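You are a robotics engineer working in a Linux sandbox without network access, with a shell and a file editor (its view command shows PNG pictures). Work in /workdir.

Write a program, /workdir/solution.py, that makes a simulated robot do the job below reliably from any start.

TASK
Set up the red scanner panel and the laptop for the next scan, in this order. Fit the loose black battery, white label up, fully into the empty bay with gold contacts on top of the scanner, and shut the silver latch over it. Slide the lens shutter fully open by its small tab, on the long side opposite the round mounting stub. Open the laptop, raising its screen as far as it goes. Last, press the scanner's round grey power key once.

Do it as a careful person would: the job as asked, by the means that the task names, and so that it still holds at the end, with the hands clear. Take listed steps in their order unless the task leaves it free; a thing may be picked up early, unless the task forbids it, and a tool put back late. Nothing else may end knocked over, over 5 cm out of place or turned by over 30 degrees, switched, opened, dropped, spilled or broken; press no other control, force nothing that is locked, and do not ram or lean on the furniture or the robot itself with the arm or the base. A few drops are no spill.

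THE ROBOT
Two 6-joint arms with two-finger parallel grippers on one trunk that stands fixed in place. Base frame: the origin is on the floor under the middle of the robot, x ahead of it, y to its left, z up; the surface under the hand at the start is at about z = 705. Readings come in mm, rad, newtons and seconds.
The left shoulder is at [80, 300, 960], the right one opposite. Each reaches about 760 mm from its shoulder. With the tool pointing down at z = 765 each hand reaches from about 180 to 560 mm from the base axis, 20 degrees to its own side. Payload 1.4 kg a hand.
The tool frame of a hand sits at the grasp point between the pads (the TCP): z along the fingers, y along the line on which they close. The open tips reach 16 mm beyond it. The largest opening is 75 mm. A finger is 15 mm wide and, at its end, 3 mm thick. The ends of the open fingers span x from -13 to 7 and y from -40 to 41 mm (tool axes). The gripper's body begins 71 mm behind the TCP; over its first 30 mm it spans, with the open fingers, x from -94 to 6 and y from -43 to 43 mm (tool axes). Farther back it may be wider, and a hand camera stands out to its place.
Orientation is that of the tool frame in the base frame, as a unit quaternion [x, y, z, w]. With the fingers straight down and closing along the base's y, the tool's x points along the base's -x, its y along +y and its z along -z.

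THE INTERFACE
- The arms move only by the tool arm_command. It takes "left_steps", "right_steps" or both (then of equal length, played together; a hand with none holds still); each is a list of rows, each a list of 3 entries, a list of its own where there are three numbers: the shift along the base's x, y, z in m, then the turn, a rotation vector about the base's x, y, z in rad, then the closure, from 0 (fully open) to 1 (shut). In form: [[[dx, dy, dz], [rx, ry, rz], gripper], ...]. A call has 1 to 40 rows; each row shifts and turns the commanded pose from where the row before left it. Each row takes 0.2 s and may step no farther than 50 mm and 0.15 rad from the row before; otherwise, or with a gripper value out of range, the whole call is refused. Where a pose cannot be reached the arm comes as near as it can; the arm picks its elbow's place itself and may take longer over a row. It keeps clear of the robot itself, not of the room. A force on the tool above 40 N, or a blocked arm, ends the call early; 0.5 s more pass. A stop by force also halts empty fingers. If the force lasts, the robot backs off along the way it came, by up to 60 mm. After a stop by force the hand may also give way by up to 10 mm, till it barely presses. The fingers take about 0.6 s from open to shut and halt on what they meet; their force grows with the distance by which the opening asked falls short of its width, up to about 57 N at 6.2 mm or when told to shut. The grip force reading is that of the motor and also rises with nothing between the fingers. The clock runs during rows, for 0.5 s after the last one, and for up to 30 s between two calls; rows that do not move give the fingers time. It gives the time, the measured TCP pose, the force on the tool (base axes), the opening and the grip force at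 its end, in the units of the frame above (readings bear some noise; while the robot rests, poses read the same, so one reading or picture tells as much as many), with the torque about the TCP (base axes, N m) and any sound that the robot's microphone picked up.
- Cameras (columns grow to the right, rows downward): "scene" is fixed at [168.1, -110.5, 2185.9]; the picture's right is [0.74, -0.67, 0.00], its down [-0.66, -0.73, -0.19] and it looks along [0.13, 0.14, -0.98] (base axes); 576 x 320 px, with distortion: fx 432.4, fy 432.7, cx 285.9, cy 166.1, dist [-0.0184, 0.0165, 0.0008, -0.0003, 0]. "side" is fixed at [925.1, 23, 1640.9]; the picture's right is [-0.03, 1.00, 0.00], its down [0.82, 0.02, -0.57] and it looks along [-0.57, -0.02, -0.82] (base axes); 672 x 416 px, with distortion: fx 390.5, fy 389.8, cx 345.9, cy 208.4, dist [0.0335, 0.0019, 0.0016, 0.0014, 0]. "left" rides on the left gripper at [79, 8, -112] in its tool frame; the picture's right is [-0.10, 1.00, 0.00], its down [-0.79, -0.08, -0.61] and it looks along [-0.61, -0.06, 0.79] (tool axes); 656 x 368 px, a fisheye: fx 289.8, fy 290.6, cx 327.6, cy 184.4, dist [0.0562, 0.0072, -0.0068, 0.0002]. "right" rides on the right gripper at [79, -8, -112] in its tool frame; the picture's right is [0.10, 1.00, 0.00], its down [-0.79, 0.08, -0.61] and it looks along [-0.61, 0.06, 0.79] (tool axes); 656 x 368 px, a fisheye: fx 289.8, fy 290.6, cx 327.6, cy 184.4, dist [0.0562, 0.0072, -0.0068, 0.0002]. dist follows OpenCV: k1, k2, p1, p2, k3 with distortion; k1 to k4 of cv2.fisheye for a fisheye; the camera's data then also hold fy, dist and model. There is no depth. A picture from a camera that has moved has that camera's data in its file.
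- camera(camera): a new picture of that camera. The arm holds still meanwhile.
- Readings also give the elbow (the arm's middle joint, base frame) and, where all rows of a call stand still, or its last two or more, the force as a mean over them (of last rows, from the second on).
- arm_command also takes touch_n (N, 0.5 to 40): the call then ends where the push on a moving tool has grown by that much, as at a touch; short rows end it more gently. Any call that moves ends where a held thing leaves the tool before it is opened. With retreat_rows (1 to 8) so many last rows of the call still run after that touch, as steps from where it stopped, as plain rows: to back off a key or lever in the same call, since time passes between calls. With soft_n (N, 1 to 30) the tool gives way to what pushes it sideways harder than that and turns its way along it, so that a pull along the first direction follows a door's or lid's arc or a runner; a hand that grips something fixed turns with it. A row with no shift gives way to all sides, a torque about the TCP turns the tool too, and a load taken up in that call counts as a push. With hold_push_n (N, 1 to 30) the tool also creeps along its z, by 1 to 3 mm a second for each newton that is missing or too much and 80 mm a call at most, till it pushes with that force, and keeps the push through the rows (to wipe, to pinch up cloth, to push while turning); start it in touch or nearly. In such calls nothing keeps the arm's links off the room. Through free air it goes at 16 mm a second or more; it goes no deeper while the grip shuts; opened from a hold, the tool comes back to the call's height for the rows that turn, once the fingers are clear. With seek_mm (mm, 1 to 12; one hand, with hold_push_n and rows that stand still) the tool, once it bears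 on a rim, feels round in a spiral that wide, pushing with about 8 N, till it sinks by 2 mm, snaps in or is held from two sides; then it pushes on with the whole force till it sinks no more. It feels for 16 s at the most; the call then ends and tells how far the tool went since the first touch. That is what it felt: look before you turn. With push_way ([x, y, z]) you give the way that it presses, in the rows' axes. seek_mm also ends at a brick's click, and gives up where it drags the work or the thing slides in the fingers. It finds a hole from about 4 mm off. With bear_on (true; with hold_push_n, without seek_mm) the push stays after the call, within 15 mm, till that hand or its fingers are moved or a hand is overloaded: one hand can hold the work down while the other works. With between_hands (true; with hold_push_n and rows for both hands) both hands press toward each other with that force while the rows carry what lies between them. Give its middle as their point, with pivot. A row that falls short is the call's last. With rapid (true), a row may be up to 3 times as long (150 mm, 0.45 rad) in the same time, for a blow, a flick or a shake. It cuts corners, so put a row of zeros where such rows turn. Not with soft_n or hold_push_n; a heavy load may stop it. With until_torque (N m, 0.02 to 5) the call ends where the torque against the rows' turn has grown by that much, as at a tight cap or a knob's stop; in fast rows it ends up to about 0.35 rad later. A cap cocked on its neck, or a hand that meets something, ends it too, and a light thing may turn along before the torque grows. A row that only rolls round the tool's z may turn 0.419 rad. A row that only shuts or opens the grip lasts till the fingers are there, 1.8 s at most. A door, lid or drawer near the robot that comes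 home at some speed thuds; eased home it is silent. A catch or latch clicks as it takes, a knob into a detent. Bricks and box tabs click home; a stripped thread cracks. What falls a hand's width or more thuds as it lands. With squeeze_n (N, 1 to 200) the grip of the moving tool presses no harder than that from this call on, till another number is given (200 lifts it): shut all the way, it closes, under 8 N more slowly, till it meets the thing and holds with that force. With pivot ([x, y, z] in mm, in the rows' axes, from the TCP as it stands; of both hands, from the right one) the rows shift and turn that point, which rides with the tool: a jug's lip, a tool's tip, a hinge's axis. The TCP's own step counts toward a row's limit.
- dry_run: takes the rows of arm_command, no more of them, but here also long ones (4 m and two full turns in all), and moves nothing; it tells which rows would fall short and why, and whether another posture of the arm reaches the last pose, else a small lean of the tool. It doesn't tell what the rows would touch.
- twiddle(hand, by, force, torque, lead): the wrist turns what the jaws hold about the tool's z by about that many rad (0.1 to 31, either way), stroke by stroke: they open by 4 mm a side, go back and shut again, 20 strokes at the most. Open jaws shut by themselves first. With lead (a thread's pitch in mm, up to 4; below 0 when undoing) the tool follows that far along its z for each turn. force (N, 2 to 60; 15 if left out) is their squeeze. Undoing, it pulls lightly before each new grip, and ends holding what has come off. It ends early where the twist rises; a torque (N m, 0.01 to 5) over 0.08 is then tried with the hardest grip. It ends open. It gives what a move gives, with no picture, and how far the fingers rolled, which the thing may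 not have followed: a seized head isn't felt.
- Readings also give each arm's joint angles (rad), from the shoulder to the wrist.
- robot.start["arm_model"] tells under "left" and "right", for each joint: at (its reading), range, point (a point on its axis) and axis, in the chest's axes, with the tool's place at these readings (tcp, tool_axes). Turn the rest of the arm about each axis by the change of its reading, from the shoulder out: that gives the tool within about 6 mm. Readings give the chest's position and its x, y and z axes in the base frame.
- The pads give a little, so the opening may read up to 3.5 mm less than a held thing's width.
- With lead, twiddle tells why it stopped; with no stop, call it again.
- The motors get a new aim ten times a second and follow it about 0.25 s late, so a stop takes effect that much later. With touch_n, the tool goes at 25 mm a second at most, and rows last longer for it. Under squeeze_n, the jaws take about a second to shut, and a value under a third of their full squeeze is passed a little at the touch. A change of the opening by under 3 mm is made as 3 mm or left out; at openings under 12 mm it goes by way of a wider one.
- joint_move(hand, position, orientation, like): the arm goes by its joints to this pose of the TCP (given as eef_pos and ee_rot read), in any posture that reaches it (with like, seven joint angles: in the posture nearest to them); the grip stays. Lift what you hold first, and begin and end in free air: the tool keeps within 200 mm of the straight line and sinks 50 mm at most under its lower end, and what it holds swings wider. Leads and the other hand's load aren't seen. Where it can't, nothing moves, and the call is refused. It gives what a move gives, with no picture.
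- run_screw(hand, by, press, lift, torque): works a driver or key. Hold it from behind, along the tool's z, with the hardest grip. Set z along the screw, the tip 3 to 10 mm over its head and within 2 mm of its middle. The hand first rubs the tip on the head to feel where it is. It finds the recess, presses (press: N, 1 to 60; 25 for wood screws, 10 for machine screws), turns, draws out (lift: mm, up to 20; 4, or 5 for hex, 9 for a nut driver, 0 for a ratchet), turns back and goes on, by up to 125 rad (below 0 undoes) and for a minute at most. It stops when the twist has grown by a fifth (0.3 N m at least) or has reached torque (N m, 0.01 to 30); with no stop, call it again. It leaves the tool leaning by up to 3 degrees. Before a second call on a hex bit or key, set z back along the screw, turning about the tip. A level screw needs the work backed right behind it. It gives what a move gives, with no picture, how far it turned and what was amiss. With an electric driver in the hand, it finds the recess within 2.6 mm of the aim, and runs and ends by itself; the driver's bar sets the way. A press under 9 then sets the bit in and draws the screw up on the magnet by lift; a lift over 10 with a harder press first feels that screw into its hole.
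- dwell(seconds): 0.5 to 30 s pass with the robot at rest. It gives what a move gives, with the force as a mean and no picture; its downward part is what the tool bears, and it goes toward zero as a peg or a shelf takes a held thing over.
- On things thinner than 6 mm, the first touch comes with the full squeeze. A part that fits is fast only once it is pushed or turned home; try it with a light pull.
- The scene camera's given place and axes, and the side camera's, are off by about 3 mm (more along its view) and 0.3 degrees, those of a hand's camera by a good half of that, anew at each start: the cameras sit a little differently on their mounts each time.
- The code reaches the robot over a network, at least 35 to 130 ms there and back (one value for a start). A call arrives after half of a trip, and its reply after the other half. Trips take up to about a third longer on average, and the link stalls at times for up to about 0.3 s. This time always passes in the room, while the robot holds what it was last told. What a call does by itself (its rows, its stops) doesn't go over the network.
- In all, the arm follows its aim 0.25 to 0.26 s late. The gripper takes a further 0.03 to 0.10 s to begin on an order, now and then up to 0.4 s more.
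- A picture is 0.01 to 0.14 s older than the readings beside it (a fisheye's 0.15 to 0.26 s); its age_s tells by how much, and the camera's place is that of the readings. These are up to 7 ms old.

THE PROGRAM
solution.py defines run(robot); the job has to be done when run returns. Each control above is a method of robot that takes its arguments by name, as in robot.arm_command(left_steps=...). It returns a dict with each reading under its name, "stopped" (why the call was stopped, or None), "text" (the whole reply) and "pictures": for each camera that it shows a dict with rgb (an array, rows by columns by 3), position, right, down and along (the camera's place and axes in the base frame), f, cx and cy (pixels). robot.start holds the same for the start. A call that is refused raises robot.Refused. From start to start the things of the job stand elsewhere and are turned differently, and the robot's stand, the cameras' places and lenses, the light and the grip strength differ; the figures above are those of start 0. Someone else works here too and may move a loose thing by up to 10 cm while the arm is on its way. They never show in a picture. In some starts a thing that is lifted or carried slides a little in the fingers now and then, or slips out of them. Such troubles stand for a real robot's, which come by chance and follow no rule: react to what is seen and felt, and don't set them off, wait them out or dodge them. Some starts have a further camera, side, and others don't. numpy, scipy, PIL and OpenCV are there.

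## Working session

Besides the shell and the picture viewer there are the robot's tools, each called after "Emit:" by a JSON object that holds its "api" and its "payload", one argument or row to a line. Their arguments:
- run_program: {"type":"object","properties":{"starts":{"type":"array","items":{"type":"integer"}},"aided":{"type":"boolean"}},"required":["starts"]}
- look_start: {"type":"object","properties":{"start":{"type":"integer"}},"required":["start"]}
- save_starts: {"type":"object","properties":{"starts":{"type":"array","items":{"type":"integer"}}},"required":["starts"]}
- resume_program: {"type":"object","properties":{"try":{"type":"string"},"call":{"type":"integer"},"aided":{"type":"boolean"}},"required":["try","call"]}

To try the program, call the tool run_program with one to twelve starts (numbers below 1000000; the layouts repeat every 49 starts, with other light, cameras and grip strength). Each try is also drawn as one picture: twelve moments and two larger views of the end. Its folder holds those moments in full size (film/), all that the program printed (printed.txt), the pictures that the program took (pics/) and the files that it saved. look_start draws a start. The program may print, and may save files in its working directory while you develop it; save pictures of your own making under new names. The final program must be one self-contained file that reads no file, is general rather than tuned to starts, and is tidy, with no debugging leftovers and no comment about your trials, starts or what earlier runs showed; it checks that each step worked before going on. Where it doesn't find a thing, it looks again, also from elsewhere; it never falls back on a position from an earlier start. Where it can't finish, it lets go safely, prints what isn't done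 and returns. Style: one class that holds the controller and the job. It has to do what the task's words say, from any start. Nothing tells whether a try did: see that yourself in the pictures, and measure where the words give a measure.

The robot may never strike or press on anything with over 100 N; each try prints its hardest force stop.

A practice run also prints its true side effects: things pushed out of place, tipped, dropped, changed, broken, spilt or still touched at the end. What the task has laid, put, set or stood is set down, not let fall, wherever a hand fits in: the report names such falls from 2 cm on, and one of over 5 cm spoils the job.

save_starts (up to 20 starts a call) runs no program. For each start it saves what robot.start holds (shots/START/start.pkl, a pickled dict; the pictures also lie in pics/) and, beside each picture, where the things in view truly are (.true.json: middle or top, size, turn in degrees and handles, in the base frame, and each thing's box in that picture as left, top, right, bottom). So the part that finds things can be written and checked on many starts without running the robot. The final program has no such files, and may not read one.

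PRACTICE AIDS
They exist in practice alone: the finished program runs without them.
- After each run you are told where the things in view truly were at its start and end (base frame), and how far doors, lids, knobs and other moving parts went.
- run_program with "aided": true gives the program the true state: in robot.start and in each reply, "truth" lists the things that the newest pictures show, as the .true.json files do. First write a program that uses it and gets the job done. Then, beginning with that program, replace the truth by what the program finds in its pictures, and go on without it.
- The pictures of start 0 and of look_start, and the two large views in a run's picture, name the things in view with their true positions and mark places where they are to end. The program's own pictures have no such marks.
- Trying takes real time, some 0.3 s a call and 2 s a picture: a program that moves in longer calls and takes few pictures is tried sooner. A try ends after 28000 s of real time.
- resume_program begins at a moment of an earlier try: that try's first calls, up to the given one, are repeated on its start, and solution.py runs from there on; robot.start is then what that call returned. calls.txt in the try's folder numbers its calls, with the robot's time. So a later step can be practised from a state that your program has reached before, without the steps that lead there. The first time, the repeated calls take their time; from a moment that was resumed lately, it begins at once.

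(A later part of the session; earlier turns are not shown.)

Emit:
{"api": "run_program", "payload": {
  "starts": [312,328,330,302,323,341,321,308,333,327,295,299]
}}

```text
start 312: the program ran to its end; ended at 551 s after 362 calls; force stops 0; side effects: none; picture: runs/049_start312/film.png
truly, at the start (base frame, mm): red scanner panel middle [711.0, -145.0, 755.0], turned -162.0 degrees; battery latch middle [739.0, -191.0, 811.0], turned to 90.0 degrees (shut 0.0, open 90.0); lens shutter middle [587.0, -170.0, 742.0], slid to 0.0 (shut 0.0, open 34.0); laptop lid middle [510.0, 287.0, 815.0], turned to 30.0 degrees (shut 0.0, open 110.0); scanner power key middle [712.0, -17.0, 775.0], slid to -0.0 (shut 0.0, open 2.0); laptop space key middle [454.0, 248.0, 738.0], slid to -0.0 (shut 0.0, open 2.0); laptop middle [482.0, 264.0, 725.0], turned 3.0 degrees; battery pack middle [450.0, -150.0, 720.0], turned 0.0 degrees; laptop enter key middle [590.0, 292.0, 738.0], slid to -0.0 (shut 0.0, open 2.0); keyboard middle [507.0, 588.0, 798.0], turned 0.0 degrees; keyboard enter key middle [581.0, 575.0, 807.0], slid to -0.0 (shut 0.0, open 2.0); laptop cord middle [219.0, 166.0, 540.0]; scanner scan key middle [724.0, -55.0, 775.0], slid to -0.0 (shut 0.0, open 2.0)
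truly, at the end (base frame, mm): red scanner panel middle [714.0, -116.0, 755.0], turned -150.0 degrees; battery latch middle [795.0, -167.0, 811.0], turned to 0.0 degrees (shut 0.0, open 90.0); lens shutter middle [616.0, -197.0, 742.0], slid to 34.0 (shut 0.0, open 34.0); laptop lid middle [501.0, 492.0, 848.0], turned to 130.0 degrees (shut 0.0, open 110.0); scanner power key middle [686.0, 9.0, 775.0], slid to -0.0 (shut 0.0, open 2.0); keyboard middle [507.0, 588.0, 798.0], turned 0.0 degrees; monitor middle [561.0, 769.0, 1022.0], turned -10.0 degrees
truly, parts that move: battery latch turns from 0 (shut) to 90 (open) degrees: 90 at the start, -0 to 90 on the way, 0 at the end; lens shutter slides from 0 (shut) to 34 (open) mm: 0 at the start, 0 to 34 on the way, 34 at the end; laptop lid turns from 0 (shut) to 110 (open) degrees: 30 at the start, 30 to 130 on the way, 130 at the end; scanner power key slides from 0 (shut) to 2 (open) mm: -0 at the start, -0 to 1.5 on the way, -0 at the end; laptop space key slides from 0 (shut) to 2 (open) mm: -0 at the start, -0 to -0 on the way, -0 at the end; laptop enter key slides from 0 (shut) to 2 (open) mm: -0 at the start, -0 to -0 on the way, -0 at the end; keyboard enter key slides from 0 (shut) to 2 (open) mm: -0 at the start, -0 to -0 on the way, -0 at the end; scanner scan key slides from 0 (shut) to 2 (open) mm: -0 at the start, -0 to -0 on the way, -0 at the end

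start 328: the program ran to its end; ended at 636 s after 437 calls; force stops 0; side effects: scanner was pushed out of place; picture: runs/049_start328/film.png
truly, at the start (base frame, mm): red scanner panel middle [608.0, -133.0, 755.0], turned -135.0 degrees; battery latch middle [654.0, -162.0, 811.0], turned to 90.0 degrees (shut 0.0, open 90.0); lens shutter middle [510.0, -213.0, 742.0], slid to 0.0 (shut 0.0, open 34.0); laptop lid middle [410.0, 287.0, 815.0], turned to 30.0 degrees (shut 0.0, open 110.0); scanner power key middle [550.0, -19.0, 775.0], slid to -0.0 (shut 0.0, open 2.0); laptop space key middle [354.0, 248.0, 738.0], slid to -0.0 (shut 0.0, open 2.0); laptop middle [382.0, 264.0, 725.0], turned 3.0 degrees; laptop enter key middle [490.0, 292.0, 738.0], slid to -0.0 (shut 0.0, open 2.0); battery pack middle [350.0, -150.0, 720.0], turned 0.0 degrees; laptop power key middle [584.0, 384.0, 738.0], slid to -0.0 (shut 0.0, open 2.0); keyboard enter key middle [481.0, 575.0, 807.0], slid to -0.0 (shut 0.0, open 2.0); keyboard middle [407.0, 588.0, 798.0], turned 0.0 degrees; scanner scan key middle [578.0, -47.0, 775.0], slid to -0.0 (shut 0.0, open 2.0); computer mouse middle [651.0, 563.0, 802.0], turned 8.0 degrees; monitor middle [461.0, 769.0, 1022.0], turned -10.0 degrees; mouse cord middle [640.0, 667.0, 788.0]
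truly, at the end (base frame, mm): red scanner panel middle [524.0, -169.0, 753.0], turned -171.0 degrees; battery latch middle [581.0, -247.0, 807.0], turned to 0.0 degrees (shut 0.0, open 90.0); lens shutter middle [403.0, -208.0, 740.0], slid to 34.0 (shut 0.0, open 34.0); laptop lid middle [401.0, 492.0, 848.0], turned to 130.0 degrees (shut 0.0, open 110.0); scanner power key middle [545.0, -43.0, 775.0], slid to -0.0 (shut 0.0, open 2.0); keyboard middle [407.0, 588.0, 798.0], turned 0.0 degrees; monitor middle [461.0, 769.0, 1022.0], turned -10.0 degrees; laptop escape key middle [234.0, 338.0, 738.0], slid to -0.0 (shut 0.0, open 2.0); laptop space key middle [354.0, 248.0, 738.0], slid to -0.0 (shut 0.0, open 2.0); laptop middle [381.0, 264.0, 725.0], turned 3.0 degrees
truly, parts that move: battery latch turns from 0 (shut) to 90 (open) degrees: 90 at the start, -0 to 90 on the way, 0 at the end; lens shutter slides from 0 (shut) to 34 (open) mm: 0 at the start, 0 to 34 on the way, 34 at the end; laptop lid turns from 0 (shut) to 110 (open) degrees: 30 at the start, 30 to 130 on the way, 130 at the end; scanner power key slides from 0 (shut) to 2 (open) mm: -0 at the start, -0 to 1.5 on the way, -0 at the end; laptop space key slides from 0 (shut) to 2 (open) mm: -0 at the start, -0 to -0 on the way, -0 at the end; laptop enter key slides from 0 (shut) to 2 (open) mm: -0 at the start, -0 to -0 on the way, -0 at the end; laptop power key slides from 0 (shut) to 2 (open) mm: -0 at the start, -0 to -0 on the way, -0 at the end; keyboard enter key slides from 0 (shut) to 2 (open) mm: -0 at the start, -0 to -0 on the way, -0 at the end

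start 330: the program ran to its end; ended at 627 s after 440 calls; force stops 0; side effects: none; picture: runs/049_start330/film.png
truly, at the start (base frame, mm): red scanner panel middle [603.0, -156.0, 755.0], turned 162.0 degrees; battery latch middle [598.0, -210.0, 811.0], turned to 90.0 degrees (shut 0.0, open 90.0); lens shutter middle [488.0, -105.0, 742.0], slid to 0.0 (shut 0.0, open 34.0); laptop lid middle [410.0, 287.0, 815.0], turned to 30.0 degrees (shut 0.0, open 110.0); scanner power key middle [678.0, -52.0, 775.0], slid to -0.0 (shut 0.0, open 2.0); laptop space key middle [354.0, 248.0, 738.0], slid to -0.0 (shut 0.0, open 2.0); laptop middle [382.0, 264.0, 725.0], turned 3.0 degrees; laptop enter key middle [490.0, 292.0, 738.0], slid to -0.0 (shut 0.0, open 2.0); battery pack middle [350.0, -150.0, 720.0], turned 0.0 degrees; laptop power key middle [584.0, 384.0, 738.0], slid to -0.0 (shut 0.0, open 2.0); keyboard enter key middle [481.0, 575.0, 807.0], slid to -0.0 (shut 0.0, open 2.0); keyboard middle [407.0, 588.0, 798.0], turned 0.0 degrees; scanner scan key middle [666.0, -90.0, 775.0], slid to -0.0 (shut 0.0, open 2.0); computer mouse middle [651.0, 563.0, 802.0], turned 8.0 degrees; monitor middle [461.0, 769.0, 1022.0], turned -10.0 degrees
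truly, at the end (base frame, mm): red scanner panel middle [576.0, -174.0, 753.0], turned 173.0 degrees; battery latch middle [610.0, -264.0, 807.0], turned to 0.0 degrees (shut 0.0, open 90.0); lens shutter middle [449.0, -179.0, 740.0], slid to 34.0 (shut 0.0, open 34.0); laptop lid middle [402.0, 491.0, 848.0], turned to 129.9 degrees (shut 0.0, open 110.0); scanner power key middle [630.0, -58.0, 775.0], slid to -0.0 (shut 0.0, open 2.0); monitor middle [461.0, 769.0, 1022.0], turned -10.0 degrees; keyboard middle [407.0, 588.0, 798.0], turned 0.0 degrees; laptop escape key middle [233.0, 340.0, 738.0], slid to -0.0 (shut 0.0, open 2.0); laptop space key middle [352.0, 249.0, 738.0], slid to -0.0 (shut 0.0, open 2.0); video cord middle [292.0, 816.0, 790.0]; laptop middle [380.0, 264.0, 725.0], turned 2.0 degrees
truly, parts that move: battery latch turns from 0 (shut) to 90 (open) degrees: 90 at the start, 0 to 90 on the way, 0 at the end; lens shutter slides from 0 (shut) to 34 (open) mm: 0 at the start, 0 to 34 on the way, 34 at the end; laptop lid turns from 0 (shut) to 110 (open) degrees: 30 at the start, 30 to 130 on the way, 129.9 at the end; scanner power key slides from 0 (shut) to 2 (open) mm: -0 at the start, -0 to 1.5 on the way, -0 at the end; laptop space key slides from 0 (shut) to 2 (open) mm: -0 at the start, -0 to -0 on the way, -0 at the end; laptop enter key slides from 0 (shut) to 2 (open) mm: -0 at the start, -0 to -0 on the way, -0 at the end; laptop power key slides from 0 (shut) to 2 (open) mm: -0 at the start, -0 to -0 on the way, -0 at the end; keyboard enter key slides from 0 (shut) to 2 (open) mm: -0 at the start, -0 to -0 on the way, -0 at the end

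start 302: the program ran to its end; ended at 391 s after 257 calls; force stops 0; side effects: none; picture: runs/049_start302/film.png
truly, at the start (base frame, mm): red scanner panel middle [630.0, -183.0, 755.0], turned 77.0 degrees; battery latch middle [576.0, -183.0, 811.0], turned to 90.0 degrees (shut 0.0, open 90.0); lens shutter middle [670.0, -63.0, 742.0], slid to 0.0 (shut 0.0, open 34.0); laptop lid middle [410.0, 287.0, 815.0], turned to 30.0 degrees (shut 0.0, open 110.0); scanner power key middle [740.0, -248.0, 775.0], slid to -0.0 (shut 0.0, open 2.0); laptop space key middle [354.0, 248.0, 738.0], slid to -0.0 (shut 0.0, open 2.0); laptop middle [382.0, 264.0, 725.0], turned 3.0 degrees; laptop enter key middle [490.0, 292.0, 738.0], slid to -0.0 (shut 0.0, open 2.0); battery pack middle [350.0, -150.0, 720.0], turned 0.0 degrees; laptop power key middle [584.0, 384.0, 738.0], slid to -0.0 (shut 0.0, open 2.0); keyboard enter key middle [481.0, 575.0, 807.0], slid to -0.0 (shut 0.0, open 2.0); keyboard middle [407.0, 588.0, 798.0], turned 0.0 degrees; scanner scan key middle [701.0, -239.0, 775.0], slid to -0.0 (shut 0.0, open 2.0); computer mouse middle [651.0, 563.0, 802.0], turned 8.0 degrees; monitor middle [461.0, 769.0, 1022.0], turned -10.0 degrees; mouse cord middle [640.0, 667.0, 788.0]
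truly, at the end (base frame, mm): red scanner panel middle [630.0, -175.0, 755.0], turned 76.0 degrees; battery latch middle [537.0, -198.0, 811.0], turned to 0.0 degrees (shut 0.0, open 90.0); lens shutter middle [641.0, -49.0, 742.0], slid to 34.0 (shut 0.0, open 34.0); laptop lid middle [401.0, 492.0, 848.0], turned to 130.0 degrees (shut 0.0, open 110.0); scanner power key middle [739.0, -243.0, 775.0], slid to -0.0 (shut 0.0, open 2.0); keyboard middle [407.0, 588.0, 798.0], turned 0.0 degrees; monitor middle [461.0, 769.0, 1022.0], turned -10.0 degrees; laptop escape key middle [234.0, 338.0, 738.0], slid to -0.0 (shut 0.0, open 2.0); laptop space key middle [354.0, 248.0, 738.0], slid to -0.0 (shut 0.0, open 2.0); laptop middle [382.0, 264.0, 725.0], turned 3.0 degrees; laptop enter key middle [490.0, 292.0, 738.0], slid to -0.0 (shut 0.0, open 2.0)
truly, parts that move: battery latch turns from 0 (shut) to 90 (open) degrees: 90 at the start, -0 to 90 on the way, 0 at the end; lens shutter slides from 0 (shut) to 34 (open) mm: 0 at the start, 0 to 34 on the way, 34 at the end; laptop lid turns from 0 (shut) to 110 (open) degrees: 30 at the start, 30 to 130 on the way, 130 at the end; scanner power key slides from 0 (shut) to 2 (open) mm: -0 at the start, -0 to 1.5 on the way, -0 at the end; laptop space key slides from 0 (shut) to 2 (open) mm: -0 at the start, -0 to -0 on the way, -0 at the end; laptop enter key slides from 0 (shut) to 2 (open) mm: -0 at the start, -0 to -0 on the way, -0 at the end; laptop power key slides from 0 (shut) to 2 (open) mm: -0 at the start, -0 to -0 on the way, -0 at the end; keyboard enter key slides from 0 (shut) to 2 (open) mm: -0 at the start, -0 to -0 on the way, -0 at the end

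start 323: the program ran to its end; ended at 641 s after 400 calls; force stops 2, the hardest at 40 N; side effects: none; picture: runs/049_start323/film.png
truly, at the start (base frame, mm): red scanner panel middle [701.0, -149.0, 755.0], turned 164.0 degrees; battery latch middle [699.0, -203.0, 811.0], turned to 90.0 degrees (shut 0.0, open 90.0); lens shutter middle [584.0, -102.0, 742.0], slid to 0.0 (shut 0.0, open 34.0); laptop lid middle [510.0, 287.0, 815.0], turned to 30.0 degrees (shut 0.0, open 110.0); scanner power key middle [773.0, -42.0, 775.0], slid to -0.0 (shut 0.0, open 2.0); laptop space key middle [454.0, 248.0, 738.0], slid to -0.0 (shut 0.0, open 2.0); laptop middle [482.0, 264.0, 725.0], turned 3.0 degrees; battery pack middle [450.0, -150.0, 720.0], turned 0.0 degrees; laptop enter key middle [590.0, 292.0, 738.0], slid to -0.0 (shut 0.0, open 2.0); keyboard middle [507.0, 588.0, 798.0], turned 0.0 degrees; laptop power key middle [684.0, 384.0, 738.0], slid to -0.0 (shut 0.0, open 2.0); keyboard enter key middle [581.0, 575.0, 807.0], slid to -0.0 (shut 0.0, open 2.0); laptop plug middle [248.0, 210.0, 550.0], turned -90.0 degrees; laptop cord middle [219.0, 166.0, 540.0]; scanner scan key middle [762.0, -81.0, 775.0], slid to -0.0 (shut 0.0, open 2.0)
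truly, at the end (base frame, mm): red scanner panel middle [673.0, -135.0, 755.0], turned 163.0 degrees; battery latch middle [691.0, -230.0, 811.0], turned to 0.0 degrees (shut 0.0, open 90.0); lens shutter middle [547.0, -118.0, 742.0], slid to 34.0 (shut 0.0, open 34.0); laptop lid middle [501.0, 492.0, 848.0], turned to 130.0 degrees (shut 0.0, open 110.0); scanner power key middle [747.0, -30.0, 775.0], slid to -0.0 (shut 0.0, open 2.0); laptop escape key middle [334.0, 338.0, 738.0], slid to -0.0 (shut 0.0, open 2.0); keyboard middle [507.0, 588.0, 798.0], turned 0.0 degrees; monitor middle [561.0, 769.0, 1022.0], turned -10.0 degrees
truly, parts that move: battery latch turns from 0 (shut) to 90 (open) degrees: 90 at the start, 0 to 90 on the way, 0 at the end; lens shutter slides from 0 (shut) to 34 (open) mm: 0 at the start, 0 to 34 on the way, 34 at the end; laptop lid turns from 0 (shut) to 110 (open) degrees: 30 at the start, 29.4 to 130 on the way, 130 at the end; scanner power key slides from 0 (shut) to 2 (open) mm: -0 at the start, -0 to 1.5 on the way, -0 at the end; laptop space key slides from 0 (shut) to 2 (open) mm: -0 at the start, -0 to -0 on the way, -0 at the end; laptop enter key slides from 0 (shut) to 2 (open) mm: -0 at the start, -0 to -0 on the way, -0 at the end; laptop power key slides from 0 (shut) to 2 (open) mm: -0 at the start, -0 to -0 on the way, -0 at the end; keyboard enter key slides from 0 (shut) to 2 (open) mm: -0 at the start, -0 to -0 on the way, -0 at the end

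start 341: the program ran to its end; ended at 739 s after 446 calls; force stops 0; side effects: none; picture: runs/049_start341/film.png
truly, at the start (base frame, mm): red scanner panel middle [727.0, -144.0, 755.0], turned -179.0 degrees; battery latch middle [740.0, -197.0, 811.0], turned to 90.0 degrees (shut 0.0, open 90.0); lens shutter middle [602.0, -133.0, 742.0], slid to 0.0 (shut 0.0, open 34.0); laptop lid middle [510.0, 287.0, 815.0], turned to 30.0 degrees (shut 0.0, open 110.0); scanner power key middle [765.0, -22.0, 775.0], slid to -0.0 (shut 0.0, open 2.0); laptop space key middle [454.0, 248.0, 738.0], slid to -0.0 (shut 0.0, open 2.0); laptop middle [482.0, 264.0, 725.0], turned 3.0 degrees; battery pack middle [450.0, -150.0, 720.0], turned 0.0 degrees; laptop enter key middle [590.0, 292.0, 738.0], slid to -0.0 (shut 0.0, open 2.0); keyboard middle [507.0, 588.0, 798.0], turned 0.0 degrees; keyboard enter key middle [581.0, 575.0, 807.0], slid to -0.0 (shut 0.0, open 2.0); laptop cord middle [219.0, 166.0, 540.0]; computer mouse middle [751.0, 563.0, 802.0], turned 8.0 degrees
truly, at the end (base frame, mm): red scanner panel middle [741.0, -127.0, 755.0], turned -160.0 degrees; battery latch middle [812.0, -192.0, 811.0], turned to -0.0 degrees (shut 0.0, open 90.0); lens shutter middle [630.0, -189.0, 742.0], slid to 34.0 (shut 0.0, open 34.0); laptop lid middle [501.0, 492.0, 848.0], turned to 130.0 degrees (shut 0.0, open 110.0); scanner power key middle [736.0, 1.0, 775.0], slid to -0.0 (shut 0.0, open 2.0); laptop escape key middle [334.0, 338.0, 738.0], slid to -0.0 (shut 0.0, open 2.0); keyboard middle [507.0, 588.0, 798.0], turned 0.0 degrees
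truly, parts that move: battery latch turns from 0 (shut) to 90 (open) degrees: 90 at the start, -0 to 90 on the way, -0 at the end; lens shutter slides from 0 (shut) to 34 (open) mm: 0 at the start, 0 to 34 on the way, 34 at the end; laptop lid turns from 0 (shut) to 110 (open) degrees: 30 at the start, 29.3 to 130 on the way, 130 at the end; scanner power key slides from 0 (shut) to 2 (open) mm: -0 at the start, -0 to 1.5 on the way, -0 at the end; laptop space key slides from 0 (shut) to 2 (open) mm: -0 at the start, -0 to -0 on the way, -0 at the end; laptop enter key slides from 0 (shut) to 2 (open) mm: -0 at the start, -0 to -0 on the way, -0 at the end; keyboard enter key slides from 0 (shut) to 2 (open) mm: -0 at the start, -0 to -0 on the way, -0 at the end; scanner scan key slides from 0 (shut) to 2 (open) mm: -0 at the start, -0 to -0 on the way, -0 at the end

start 321: the program ran to its end; ended at 420 s after 277 calls; force stops 0; side effects: none; picture: runs/049_start321/film.png
truly, at the start (base frame, mm): red scanner panel middle [668.0, -145.0, 755.0], turned 12.0 degrees; battery latch middle [646.0, -96.0, 811.0], turned to 90.0 degrees (shut 0.0, open 90.0); lens shutter middle [794.0, -133.0, 742.0], slid to 0.0 (shut 0.0, open 34.0); laptop lid middle [510.0, 287.0, 815.0], turned to 30.0 degrees (shut 0.0, open 110.0); scanner power key middle [654.0, -272.0, 775.0], slid to -0.0 (shut 0.0, open 2.0); laptop space key middle [454.0, 248.0, 738.0], slid to -0.0 (shut 0.0, open 2.0); laptop middle [482.0, 264.0, 725.0], turned 3.0 degrees; battery pack middle [450.0, -150.0, 720.0], turned 0.0 degrees; laptop enter key middle [590.0, 292.0, 738.0], slid to -0.0 (shut 0.0, open 2.0); scanner scan key middle [646.0, -233.0,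 775.0], slid to -0.0 (shut 0.0, open 2.0); keyboard middle [507.0, 588.0, 798.0], turned 0.0 degrees; keyboard enter key middle [581.0, 575.0, 807.0], slid to -0.0 (shut 0.0, open 2.0); laptop cord middle [219.0, 166.0, 540.0]; computer mouse middle [751.0, 563.0, 802.0], turned 8.0 degrees
truly, at the end (base frame, mm): red scanner panel middle [660.0, -119.0, 755.0], turned 14.0 degrees; battery latch middle [596.0, -48.0, 811.0], turned to 0.0 degrees (shut 0.0, open 90.0); lens shutter middle [777.0, -68.0, 742.0], slid to 34.0 (shut 0.0, open 34.0); laptop lid middle [501.0, 492.0, 848.0], turned to 130.0 degrees (shut 0.0, open 110.0); scanner power key middle [651.0, -247.0, 775.0], slid to -0.0 (shut 0.0, open 2.0); laptop escape key middle [334.0, 338.0, 738.0], slid to -0.0 (shut 0.0, open 2.0); keyboard middle [507.0, 588.0, 798.0], turned 0.0 degrees; monitor middle [561.0, 769.0, 1022.0], turned -10.0 degrees
truly, parts that move: battery latch turns from 0 (shut) to 90 (open) degrees: 90 at the start, -0 to 90 on the way, 0 at the end; lens shutter slides from 0 (shut) to 34 (open) mm: 0 at the start, 0 to 34 on the way, 34 at the end; laptop lid turns from 0 (shut) to 110 (open) degrees: 30 at the start, 30 to 130 on the way, 130 at the end; scanner power key slides from 0 (shut) to 2 (open) mm: -0 at the start, -0 to 1.5 on the way, -0 at the end; laptop space key slides from 0 (shut) to 2 (open) mm: -0 at the start, -0 to -0 on the way, -0 at the end; laptop enter key slides from 0 (shut) to 2 (open) mm: -0 at the start, -0 to -0 on the way, -0 at the end; scanner scan key slides from 0 (shut) to 2 (open) mm: -0 at the start, -0 to -0 on the way, -0 at the end; keyboard enter key slides from 0 (shut) to 2 (open) mm: -0 at the start, -0 to -0 on the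 way, -0 at the end

start 308: the program ran to its end; ended at 222 s after 172 calls; force stops 0; side effects: none; picture: runs/049_start308/film.png
truly, at the start (base frame, mm): red scanner panel middle [427.0, 122.0, 755.0], turned -136.0 degrees; battery latch middle [472.0, 93.0, 811.0], turned to 90.0 degrees (shut 0.0, open 90.0); lens shutter middle [328.0, 44.0, 742.0], slid to 0.0 (shut 0.0, open 34.0); laptop lid middle [563.0, 549.0, 815.0], turned to 30.0 degrees (shut 0.0, open 110.0); scanner power key middle [371.0, 237.0, 775.0], slid to -0.0 (shut 0.0, open 2.0); scanner scan key middle [398.0, 209.0, 775.0], slid to -0.0 (shut 0.0, open 2.0); battery pack middle [212.0, 283.0, 720.0], turned -45.0 degrees; laptop space key middle [497.0, 561.0, 738.0], slid to -0.0 (shut 0.0, open 2.0); laptop middle [527.0, 553.0, 725.0], turned -42.0 degrees; laptop enter key middle [624.0, 496.0, 738.0], slid to -0.0 (shut 0.0, open 2.0); laptop escape key middle [475.0, 710.0, 738.0], slid to -0.0 (shut 0.0, open 2.0)
truly, at the end (base frame, mm): red scanner panel middle [427.0, 122.0, 755.0], turned -136.0 degrees; battery latch middle [518.0, 92.0, 811.0], turned to 0.0 degrees (shut 0.0, open 90.0); lens shutter middle [351.0, 20.0, 742.0], slid to 34.0 (shut 0.0, open 34.0); laptop lid middle [702.0, 701.0, 848.0], turned to 130.0 degrees (shut 0.0, open 110.0); scanner power key middle [371.0, 237.0, 775.0], slid to -0.0 (shut 0.0, open 2.0); scanner scan key middle [398.0, 209.0, 775.0], slid to -0.0 (shut 0.0, open 2.0); laptop space key middle [497.0, 561.0, 738.0], slid to -0.0 (shut 0.0, open 2.0)
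truly, parts that move: battery latch turns from 0 (shut) to 90 (open) degrees: 90 at the start, -0 to 90 on the way, 0 at the end; lens shutter slides from 0 (shut) to 34 (open) mm: 0 at the start, 0 to 34 on the way, 34 at the end; laptop lid turns from 0 (shut) to 110 (open) degrees: 30 at the start, 30 to 130 on the way, 130 at the end; scanner power key slides from 0 (shut) to 2 (open) mm: -0 at the start, -0 to 1.5 on the way, -0 at the end; scanner scan key slides from 0 (shut) to 2 (open) mm: -0 at the start, -0 to -0 on the way, -0 at the end; laptop space key slides from 0 (shut) to 2 (open) mm: -0 at the start, -0 to -0 on the way, -0 at the end; laptop enter key slides from 0 (shut) to 2 (open) mm: -0 at the start, -0 to -0 on the way, -0 at the end; laptop escape key slides from 0 (shut) to 2 (open) mm: -0 at the start, -0 to -0 on the way, -0 at the end

start 333: the program ran to its end; ended at 239 s after 195 calls; force stops 0; side effects: none; picture: runs/049_start333/film.png
truly, at the start (base frame, mm): red scanner panel middle [462.0, 59.0, 755.0], turned 103.0 degrees; battery latch middle [413.0, 36.0, 811.0], turned to 90.0 degrees (shut 0.0, open 90.0); lens shutter middle [447.0, 184.0, 742.0], slid to 0.0 (shut 0.0, open 34.0); laptop lid middle [563.0, 549.0, 815.0], turned to 30.0 degrees (shut 0.0, open 110.0); scanner power key middle [590.0, 47.0, 775.0], slid to -0.0 (shut 0.0, open 2.0); battery pack middle [212.0, 283.0, 720.0], turned -45.0 degrees; laptop space key middle [497.0, 561.0, 738.0], slid to -0.0 (shut 0.0, open 2.0); laptop middle [527.0, 553.0, 725.0], turned -42.0 degrees; scanner scan key middle [551.0, 38.0, 775.0], slid to -0.0 (shut 0.0, open 2.0); laptop enter key middle [624.0, 496.0, 738.0],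 slid to -0.0 (shut 0.0, open 2.0); laptop escape key middle [475.0, 710.0, 738.0], slid to -0.0 (shut 0.0, open 2.0)
truly, at the end (base frame, mm): red scanner panel middle [462.0, 59.0, 755.0], turned 103.0 degrees; battery latch middle [389.0, -3.0, 811.0], turned to 0.0 degrees (shut 0.0, open 90.0); lens shutter middle [414.0, 177.0, 742.0], slid to 34.0 (shut 0.0, open 34.0); laptop lid middle [702.0, 701.0, 848.0], turned to 129.9 degrees (shut 0.0, open 110.0); scanner power key middle [590.0, 47.0, 775.0], slid to -0.0 (shut 0.0, open 2.0); laptop space key middle [497.0, 562.0, 738.0], slid to -0.0 (shut 0.0, open 2.0)
truly, parts that move: battery latch turns from 0 (shut) to 90 (open) degrees: 90 at the start, -0 to 90 on the way, 0 at the end; lens shutter slides from 0 (shut) to 34 (open) mm: 0 at the start, 0 to 34 on the way, 34 at the end; laptop lid turns from 0 (shut) to 110 (open) degrees: 30 at the start, 30 to 130 on the way, 129.9 at the end; scanner power key slides from 0 (shut) to 2 (open) mm: -0 at the start, -0 to 1.5 on the way, -0 at the end; laptop space key slides from 0 (shut) to 2 (open) mm: -0 at the start, -0 to -0 on the way, -0 at the end; scanner scan key slides from 0 (shut) to 2 (open) mm: -0 at the start, -0 to -0 on the way, -0 at the end; laptop enter key slides from 0 (shut) to 2 (open) mm: -0 at the start, -0 to -0 on the way, -0 at the end; laptop escape key slides from 0 (shut) to 2 (open) mm: -0 at the start, -0 to -0 on the way, -0 at the end

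start 327: the program ran to its end; ended at 244 s after 194 calls; force stops 0; side effects: none; picture: runs/049_start327/film.png
truly, at the start (base frame, mm): red scanner panel middle [438.0, 97.0, 755.0], turned 97.0 degrees; battery latch middle [387.0, 78.0, 811.0], turned to 90.0 degrees (shut 0.0, open 90.0); lens shutter middle [435.0, 223.0, 742.0], slid to 0.0 (shut 0.0, open 34.0); laptop lid middle [563.0, 549.0, 815.0], turned to 30.0 degrees (shut 0.0, open 110.0); scanner power key middle [564.0, 72.0, 775.0], slid to -0.0 (shut 0.0, open 2.0); battery pack middle [212.0, 283.0, 720.0], turned -45.0 degrees; scanner scan key middle [524.0, 68.0, 775.0], slid to -0.0 (shut 0.0, open 2.0); laptop space key middle [497.0, 561.0, 738.0], slid to -0.0 (shut 0.0, open 2.0); laptop middle [527.0, 553.0, 725.0], turned -42.0 degrees; laptop enter key middle [624.0, 496.0, 738.0], slid to -0.0 (shut 0.0, open 2.0); laptop escape key middle [475.0, 710.0, 738.0], slid to -0.0 (shut 0.0, open 2.0)
truly, at the end (base frame, mm): red scanner panel middle [438.0, 97.0, 755.0], turned 97.0 degrees; battery latch middle [359.0, 42.0, 811.0], turned to 0.0 degrees (shut 0.0, open 90.0); lens shutter middle [402.0, 219.0, 742.0], slid to 34.0 (shut 0.0, open 34.0); laptop lid middle [702.0, 701.0, 848.0], turned to 129.9 degrees (shut 0.0, open 110.0); scanner power key middle [564.0, 72.0, 775.0], slid to -0.0 (shut 0.0, open 2.0); laptop space key middle [497.0, 562.0, 738.0], slid to -0.0 (shut 0.0, open 2.0)
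truly, parts that move: battery latch turns from 0 (shut) to 90 (open) degrees: 90 at the start, -0 to 90 on the way, 0 at the end; lens shutter slides from 0 (shut) to 34 (open) mm: 0 at the start, 0 to 34 on the way, 34 at the end; laptop lid turns from 0 (shut) to 110 (open) degrees: 30 at the start, 30 to 130 on the way, 129.9 at the end; scanner power key slides from 0 (shut) to 2 (open) mm: -0 at the start, -0 to 1.5 on the way, -0 at the end; scanner scan key slides from 0 (shut) to 2 (open) mm: -0 at the start, -0 to -0 on the way, -0 at the end; laptop space key slides from 0 (shut) to 2 (open) mm: -0 at the start, -0 to -0 on the way, -0 at the end; laptop enter key slides from 0 (shut) to 2 (open) mm: -0 at the start, -0 to -0 on the way, -0 at the end; laptop escape key slides from 0 (shut) to 2 (open) mm: -0 at the start, -0 to -0 on the way, -0 at the end

start 295: the program ran to its end; ended at 250 s after 204 calls; force stops 0; side effects: none; picture: runs/049_start295/film.png
truly, at the start (base frame, mm): red scanner panel middle [310.0, -102.0, 755.0], turned 108.0 degrees; battery latch middle [264.0, -130.0, 811.0], turned to 90.0 degrees (shut 0.0, open 90.0); lens shutter middle [283.0, 21.0, 742.0], slid to 0.0 (shut 0.0, open 34.0); laptop lid middle [737.0, 140.0, 815.0], turned to 30.0 degrees (shut 0.0, open 110.0); scanner power key middle [438.0, -101.0, 775.0], slid to -0.0 (shut 0.0, open 2.0); scanner scan key middle [401.0, -114.0, 775.0], slid to -0.0 (shut 0.0, open 2.0); battery pack middle [300.0, 200.0, 720.0], turned -90.0 degrees; laptop space key middle [698.0, 196.0, 738.0], slid to -0.0 (shut 0.0, open 2.0); laptop middle [714.0, 168.0, 725.0], turned -87.0 degrees; laptop escape key middle [788.0, 316.0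, 738.0], slid to -0.0 (shut 0.0, open 2.0); laptop cord middle [616.0, 431.0, 540.0]; laptop enter key middle [742.0, 60.0, 738.0], slid to -0.0 (shut 0.0, open 2.0)
truly, at the end (base frame, mm): red scanner panel middle [310.0, -102.0, 755.0], turned 108.0 degrees; battery latch middle [244.0, -171.0, 811.0], turned to 0.0 degrees (shut 0.0, open 90.0); lens shutter middle [251.0, 10.0, 742.0], slid to 34.0 (shut 0.0, open 34.0); laptop lid middle [737.0, 140.0, 815.0], turned to 30.0 degrees (shut 0.0, open 110.0); scanner power key middle [438.0, -101.0, 775.0], slid to -0.0 (shut 0.0, open 2.0); battery pack middle [225.0, -178.0, 789.0], turned 109.0 degrees
truly, parts that move: battery latch turns from 0 (shut) to 90 (open) degrees: 90 at the start, -0 to 90 on the way, 0 at the end; lens shutter slides from 0 (shut) to 34 (open) mm: 0 at the start, 0 to 34 on the way, 34 at the end; laptop lid turns from 0 (shut) to 110 (open) degrees: 30 at the start, 30 to 30 on the way, 30 at the end; scanner power key slides from 0 (shut) to 2 (open) mm: -0 at the start, -0 to -0 on the way, -0 at the end; scanner scan key slides from 0 (shut) to 2 (open) mm: -0 at the start, -0 to -0 on the way, -0 at the end; laptop space key slides from 0 (shut) to 2 (open) mm: -0 at the start, -0 to -0 on the way, -0 at the end; laptop escape key slides from 0 (shut) to 2 (open) mm: -0 at the start, -0 to -0 on the way, -0 at the end; laptop enter key slides from 0 (shut) to 2 (open) mm: -0 at the start, -0 to -0 on the way, -0 at the end

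start 299: the program ran to its end; ended at 356 s after 243 calls; force stops 0; side effects: none; picture: runs/049_start299/film.png
truly, at the start (base frame, mm): red scanner panel middle [298.0, -113.0, 755.0], turned 1.0 degrees; battery latch middle [284.0, -61.0, 811.0], turned to 90.0 degrees (shut 0.0, open 90.0); lens shutter middle [423.0, -123.0, 742.0], slid to 0.0 (shut 0.0, open 34.0); laptop lid middle [687.0, 140.0, 815.0], turned to 30.0 degrees (shut 0.0, open 110.0); scanner power key middle [261.0, -236.0, 775.0], slid to -0.0 (shut 0.0, open 2.0); scanner scan key middle [260.0, -196.0, 775.0], slid to -0.0 (shut 0.0, open 2.0); battery pack middle [250.0, 200.0, 720.0], turned -90.0 degrees; laptop space key middle [648.0, 196.0, 738.0], slid to -0.0 (shut 0.0, open 2.0); laptop middle [664.0, 168.0, 725.0], turned -87.0 degrees; laptop escape key middle [738.0, 316.0, 738.0], slid to -0.0 (shut 0.0, open 2.0); laptop cord middle [566.0, 431.0, 540.0]; laptop enter key middle [692.0, 60.0, 738.0], slid to -0.0 (shut 0.0, open 2.0)
truly, at the end (base frame, mm): red scanner panel middle [297.0, -113.0, 755.0], turned 1.0 degrees; battery latch middle [251.0, -29.0, 811.0], turned to 0.0 degrees (shut 0.0, open 90.0); lens shutter middle [423.0, -89.0, 742.0], slid to 34.0 (shut 0.0, open 34.0); laptop lid middle [894.0, 159.0, 848.0], turned to 130.0 degrees (shut 0.0, open 110.0); scanner power key middle [261.0, -236.0, 775.0], slid to -0.0 (shut 0.0, open 2.0); scanner scan key middle [260.0, -196.0, 775.0], slid to -0.0 (shut 0.0, open 2.0)
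truly, parts that move: battery latch turns from 0 (shut) to 90 (open) degrees: 90 at the start, -0 to 90 on the way, 0 at the end; lens shutter slides from 0 (shut) to 34 (open) mm: 0 at the start, 0 to 34 on the way, 34 at the end; laptop lid turns from 0 (shut) to 110 (open) degrees: 30 at the start, 30 to 130 on the way, 130 at the end; scanner power key slides from 0 (shut) to 2 (open) mm: -0 at the start, -0 to 1.5 on the way, -0 at the end; scanner scan key slides from 0 (shut) to 2 (open) mm: -0 at the start, -0 to -0 on the way, -0 at the end; laptop space key slides from 0 (shut) to 2 (open) mm: -0 at the start, -0 to -0 on the way, -0 at the end; laptop escape key slides from 0 (shut) to 2 (open) mm: -0 at the start, -0 to -0 on the way, -0 at the end; laptop enter key slides from 0 (shut) to 2 (open) mm: -0 at the start, -0 to -0 on the way, -0 at the end
```

```bash
cd /workdir; tools/lg 049_start328 049_start295 | cut -c1-420; for s in 312 330 302 323 341 321 308 333 327 299; do echo $s $(grep -c "^key [0-9]" runs/049_start$s/printed.txt) $(grep "Mishap\|All is\|Not done\|^display\|^key [0-9]" runs/049_start$s/printed.txt | cut -c1-40 | tr '\n' ';'); done
```

```text
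/workdir/runs/049_start328; pick label right pitch -10 [ 0 0 29] ; 
drag scanner right [141.6 11] load [11.7 -6.7 5.4] to [ 94.2 -96.9 0 0 0 -31.6] t47;  !! right 92.3 None ;  !! right 93.6 None ; shutter 2.0 t104; 
dragged [110.4 -77.1 -2 -0.4 0.4 -39 ]; from home [110.4 -77.1 -2 -0.4 0.4 -39 ] t104; pick label right pitch 0 [ 0 0 28] ; DONE fit the battery t140; latch 92 t170; DONE shut the latch t170; shutter 36.5 t197; DONE open the shutter t197; 
lid 30.0 laptop [389.6 265.1 705.6 0 0 2.5] t201; 
stroke right [30 99] [-186 -242 -7 -63.7 -25.7 13.4] t201; 
lid 98.9 laptop [389 264.4 705.6 0 0 2.4] t246; 
stroke left [ 99 133] [-124 -242 -5.4 -20.9 -16.5 -144.4] t246; 
lid 128.9 laptop [389.5 265.4 705.4 -0 0 2.3] t300; DONE open the laptop t300; display 68 [0.09 0.12 0.27] t320; DONE press the power key t320; 
drag scanner right [ 82.3 176] load [ -3.6 -14.5 0 ] to [-15.6 -57.5 0 0 0 -2.3] t320; 
dragged [-19.7 -15.9 -0.5 0.2 -0.1 -8.2]; from home [ 82.8 -72.7 -1.6 -0.6 -0.1 -44.8] t360; 
drag scanner right [ 32.3 176] load [ -3.5 -13.9 0 ] to [ -7.1 -35.6 0 0 0 5.4] t360; 
dragged [ 0.2 -0.1 -0 0.1 -0.1 0.1]; from home [ 82.8 -72.8 -1.6 -0.6 -0.2 -44.8] t394; 
drag scanner right [-12.7 175] load [ -3 -12.1 0 ] to [ -5.1 -33.9 0 0 0 10.9] t394; 
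dragged [ 0 0.1 0.1 0.1 -0.1 0.1]; from home [ 82.7 -72.6 -1.5 -0.5 -0.2 -44.7] t427; 
drag scanner right [ 82.3 176] load [ -3.6 -14.5 0 ] to [-12.8 -48 0 0 0 -1.9] t427; 
dragged [ 0.2 -0.2 -0.3 0.2 -0 0 ]; from home [ 82.7 -72.7 -1.8 -0.6 -0.3 -44.7] t460; 
drag scanner right [140.4 47.5] load [-8 8 0] to [-8.4 7.8 0 0 0 4.6] t460; shutter 30.5 t490; 
dragged [-8.5 7.8 0.3 -0.2 -0.1 3.6]; from home [ 81.5 -60.8 -2.5 -0.6 0.5 -41.2] t490; shutter 36.0 t516; 
drag scanner right [ 32.3 176] load [ -3.5 -13.9 0 ] to [ -7.1 -35.6 0 0 0 5.4] t516; 
dragged [-0.9 -2.1 0.6 0.1 -0.3 0.5]; from home [ 79.7 -61.6 -1.4 -0.5 0.3 -40.6] t550; 
drag scanner right [141.6 47] load [-8.1 8.1 0 ] to [-8.5 7.8 0 0 0 4.6] t550; shutter 30.5 t578; 
dragged [-8.4 7.7 -0.5 -0.1 -0.3 4 ]; from home [ 78 -50 -2.7 -0.7 0.5 -36.7] t578; shutter 36.5 t605; 
drag scanner right [ -8.9 173.6] load [ -3 -12.1 0 ] to [ -4.6 -27.1 0 0 0 8.7] t605; 
dragged [-1.5 -0.5 -0.3 0.1 -0.4 0.5]; from home [ 76.6 -50.1 -2.5 -0.6 0.5 -36.1] t633; 
Not done: slide the scanner back to its place; 

/workdir/runs/049_start295;  see 6 left ('scanner',) 0.00 0 False; pick label left pitch -10 [ 0 0 29] ; pick label right pitch 0 [ 0 0 28] ; pick label right pitch 10 [ 0 0 29] ; 
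Mishap: the fingers missed the battery;  see 23 side ('scanner',) 0.70 60 False;  see 25 side ('laptop',) 0.50 4 False; pick label right pitch 0 [ 0 0 28] ; DONE fit the battery t137; latch 92 t168; DONE shut the latch t168;  !! right 184.3 None ;  !! right 185.2 None ;  !! right 186.0 None ;  !! right 186.8 None ;  !! right 187.6 None ;  !! right 189.3 None ;  !! right 190.2 None ;  !! right 191.0 None ;  !! right 1
Mishap: the right arm finds no free way;  !! right 194.3 None ;  see 42 side ('laptop',) 0.62 5 False;  !! right 215.8 None ;  !! right 216.7 None ;  !! right 217.5 None ;  !! right 218.3 None ;  !! right 219.1 None ;  !! right 220.7 None ;  !! right 221.7 None ;  !! right 222.5 None ;  !! right 223.3 None ;  !! right 224.1 None ; 
Mishap: the right arm finds no free way;  !! right 225.8 None ;  see 48 side ('laptop',) 0.00 0 False; 
Mishap: the right hand has met something;  see 54 side ('laptop',) 0.00 0 False; 
Not done: open the shutter, open the laptop, press the power key; 
312 1 key 16 l t384 err [-1.3 0.6 10.1] [ 0.4;display 72 [0.14 0.16 0.31] t389;All is done.;
330 1 key 16 r t420 err [-0.5 -0.4 11.1] [-0.1;display 67 [0.08 0.11 0.19] t425;All is done.;
302 1 key 16 r t312 err [ 3.9 0.2 15.3] [-0.2;display 72 [0.1 0.12 0.33] t317;All is done.;
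323 2 Mishap: the right hand has met something;key 16 l t505 err [-2.7 0.8 8.8] [0.1 ;display 68 [0.01 0.03 0.12] t511;display 66 [0. 0. 0.01] t513;key 16 l t526 err [ 0.6 -0.7 13.1] [-0.1;display 72 [0.14 0.17 0.31] t532;All is done.;
341 1 key 16 l t497 err [1.1 0.1 8.7] [-0.3 0;display 72 [0.15 0.18 0.32] t502;Mishap: the scanner is not where it was ;All is done.;
321 1 key 0 r t321 err [-0.9 0.5 11.8] [-0.1 ;display 69 [0.13 0.17 0.31] t328;All is done.;
308 1 key 0 l t212 err [-0.1 0.5 12.6] [ 0. ;display 72 [0.11 0.12 0.26] t218;All is done.;
333 1 key 16 l t230 err [ 0.7 0.5 14.7] [ 0.4;display 72 [0.1 0.12 0.26] t235;All is done.;
327 1 Mishap: the left hand has met something;key 8 l t235 err [ 2.5 -1.1 15. ] [-0.2 ;display 72 [0.11 0.14 0.22] t240;All is done.;
299 1 Mishap: the right hand has met something;key 0 r t346 err [-0.7 0.2 11.8] [ 0. ;display 64 [0.13 0.14 0.31] t352;All is done.;
```

```bash
cd /workdir && tools/pr 049_start295 330 | grep -v "see .*True$" | sed -n 1,200p | cut -c1-330 | grep -v "^push" | head -70
```

```text
/workdir/runs/049_start295
DONE find the scanner and the laptop t8
  see 6 left ('scanner',) 0.00 0 False
pick label left pitch -10 [ 0.  0. 29.] battery at [302.3 199.5 705.   -0.    0.  -89.6]
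set down at [  24.2 -104.6   71.5    0.    -0.    -0.2]
pick label right pitch 0 [ 0.  0. 28.] battery at [397.5 -45.5 775.9  -0.1  -0.2 108.5]
hover in bay [ 4.2  2.8 16.2  4.  -7.1 -0.5]
down in bay [ 4.3  3.1  7.8  3.6 -7.  -0. ]
in in bay [ 0.8 -3.2  0.   0.2 -0.2 -0.4]
end in bay [-0.6 -1.9 -0.4 -0.3 -0.6 -0.3]
left in bay [-0.7 -4.6  0.2 -1.  -0.4 -0.4]
pick label right pitch 10 [ 0.  0. 29.] battery at [ 219.8 -175.3  773.6   -0.6   -1.5  107.5]
Mishap: the fingers missed the battery
  see 23 side ('scanner',) 0.70 60 False
  see 25 side ('laptop',) 0.50 4 False
pick label right pitch 0 [ 0.  0. 28.] battery at [ 215.4 -177.5  776.    -0.    -0.   107.9]
  HEARD 119.3 snap
  HEARD 120.7 pop
hover in bay [-3.1  3.3 15.8  3.8  7.   0. ]
down in bay [-4.9  5.8  7.   4.3  7.2  0.1]
  HEARD 132.2 snap
in in bay [ 0.5 -1.9 -0.6 -0.1 -0.2  0.4]
end in bay [-0.3 -1.6 -0.6 -0.3 -0.3  0.5]
left in bay [-0.5 -4.1  0.1 -0.7 -0.2  0.5]
DONE fit the battery t137
  HEARD 158.6 click
latch 92 t168
DONE shut the latch t168
  !! right 184.3 None 
  !! right 185.2 None 
  !! right 186.0 None 
  !! right 186.8 None 
  !! right 187.6 None 
  !! right 189.3 None 
  !! right 190.2 None 
  !! right 191.0 None 
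  !! right 191.8 None 
  !! right 192.7 None 
Mishap: the right arm finds no free way
  !! right 194.3 None 
  see 42 side ('laptop',) 0.62 5 False
  !! right 215.8 None 
  !! right 216.7 None 
  !! right 217.5 None 
  !! right 218.3 None 
  !! right 219.1 None 
  !! right 220.7 None 
  !! right 221.7 None 
  !! right 222.5 None 
  !! right 223.3 None 
  !! right 224.1 None 
Mishap: the right arm finds no free way
  !! right 225.8 None 
  see 48 side ('laptop',) 0.00 0 False
Mishap: the right hand has met something
  see 54 side ('laptop',) 0.00 0 False
Not done: open the shutter, open the laptop, press the power key
```

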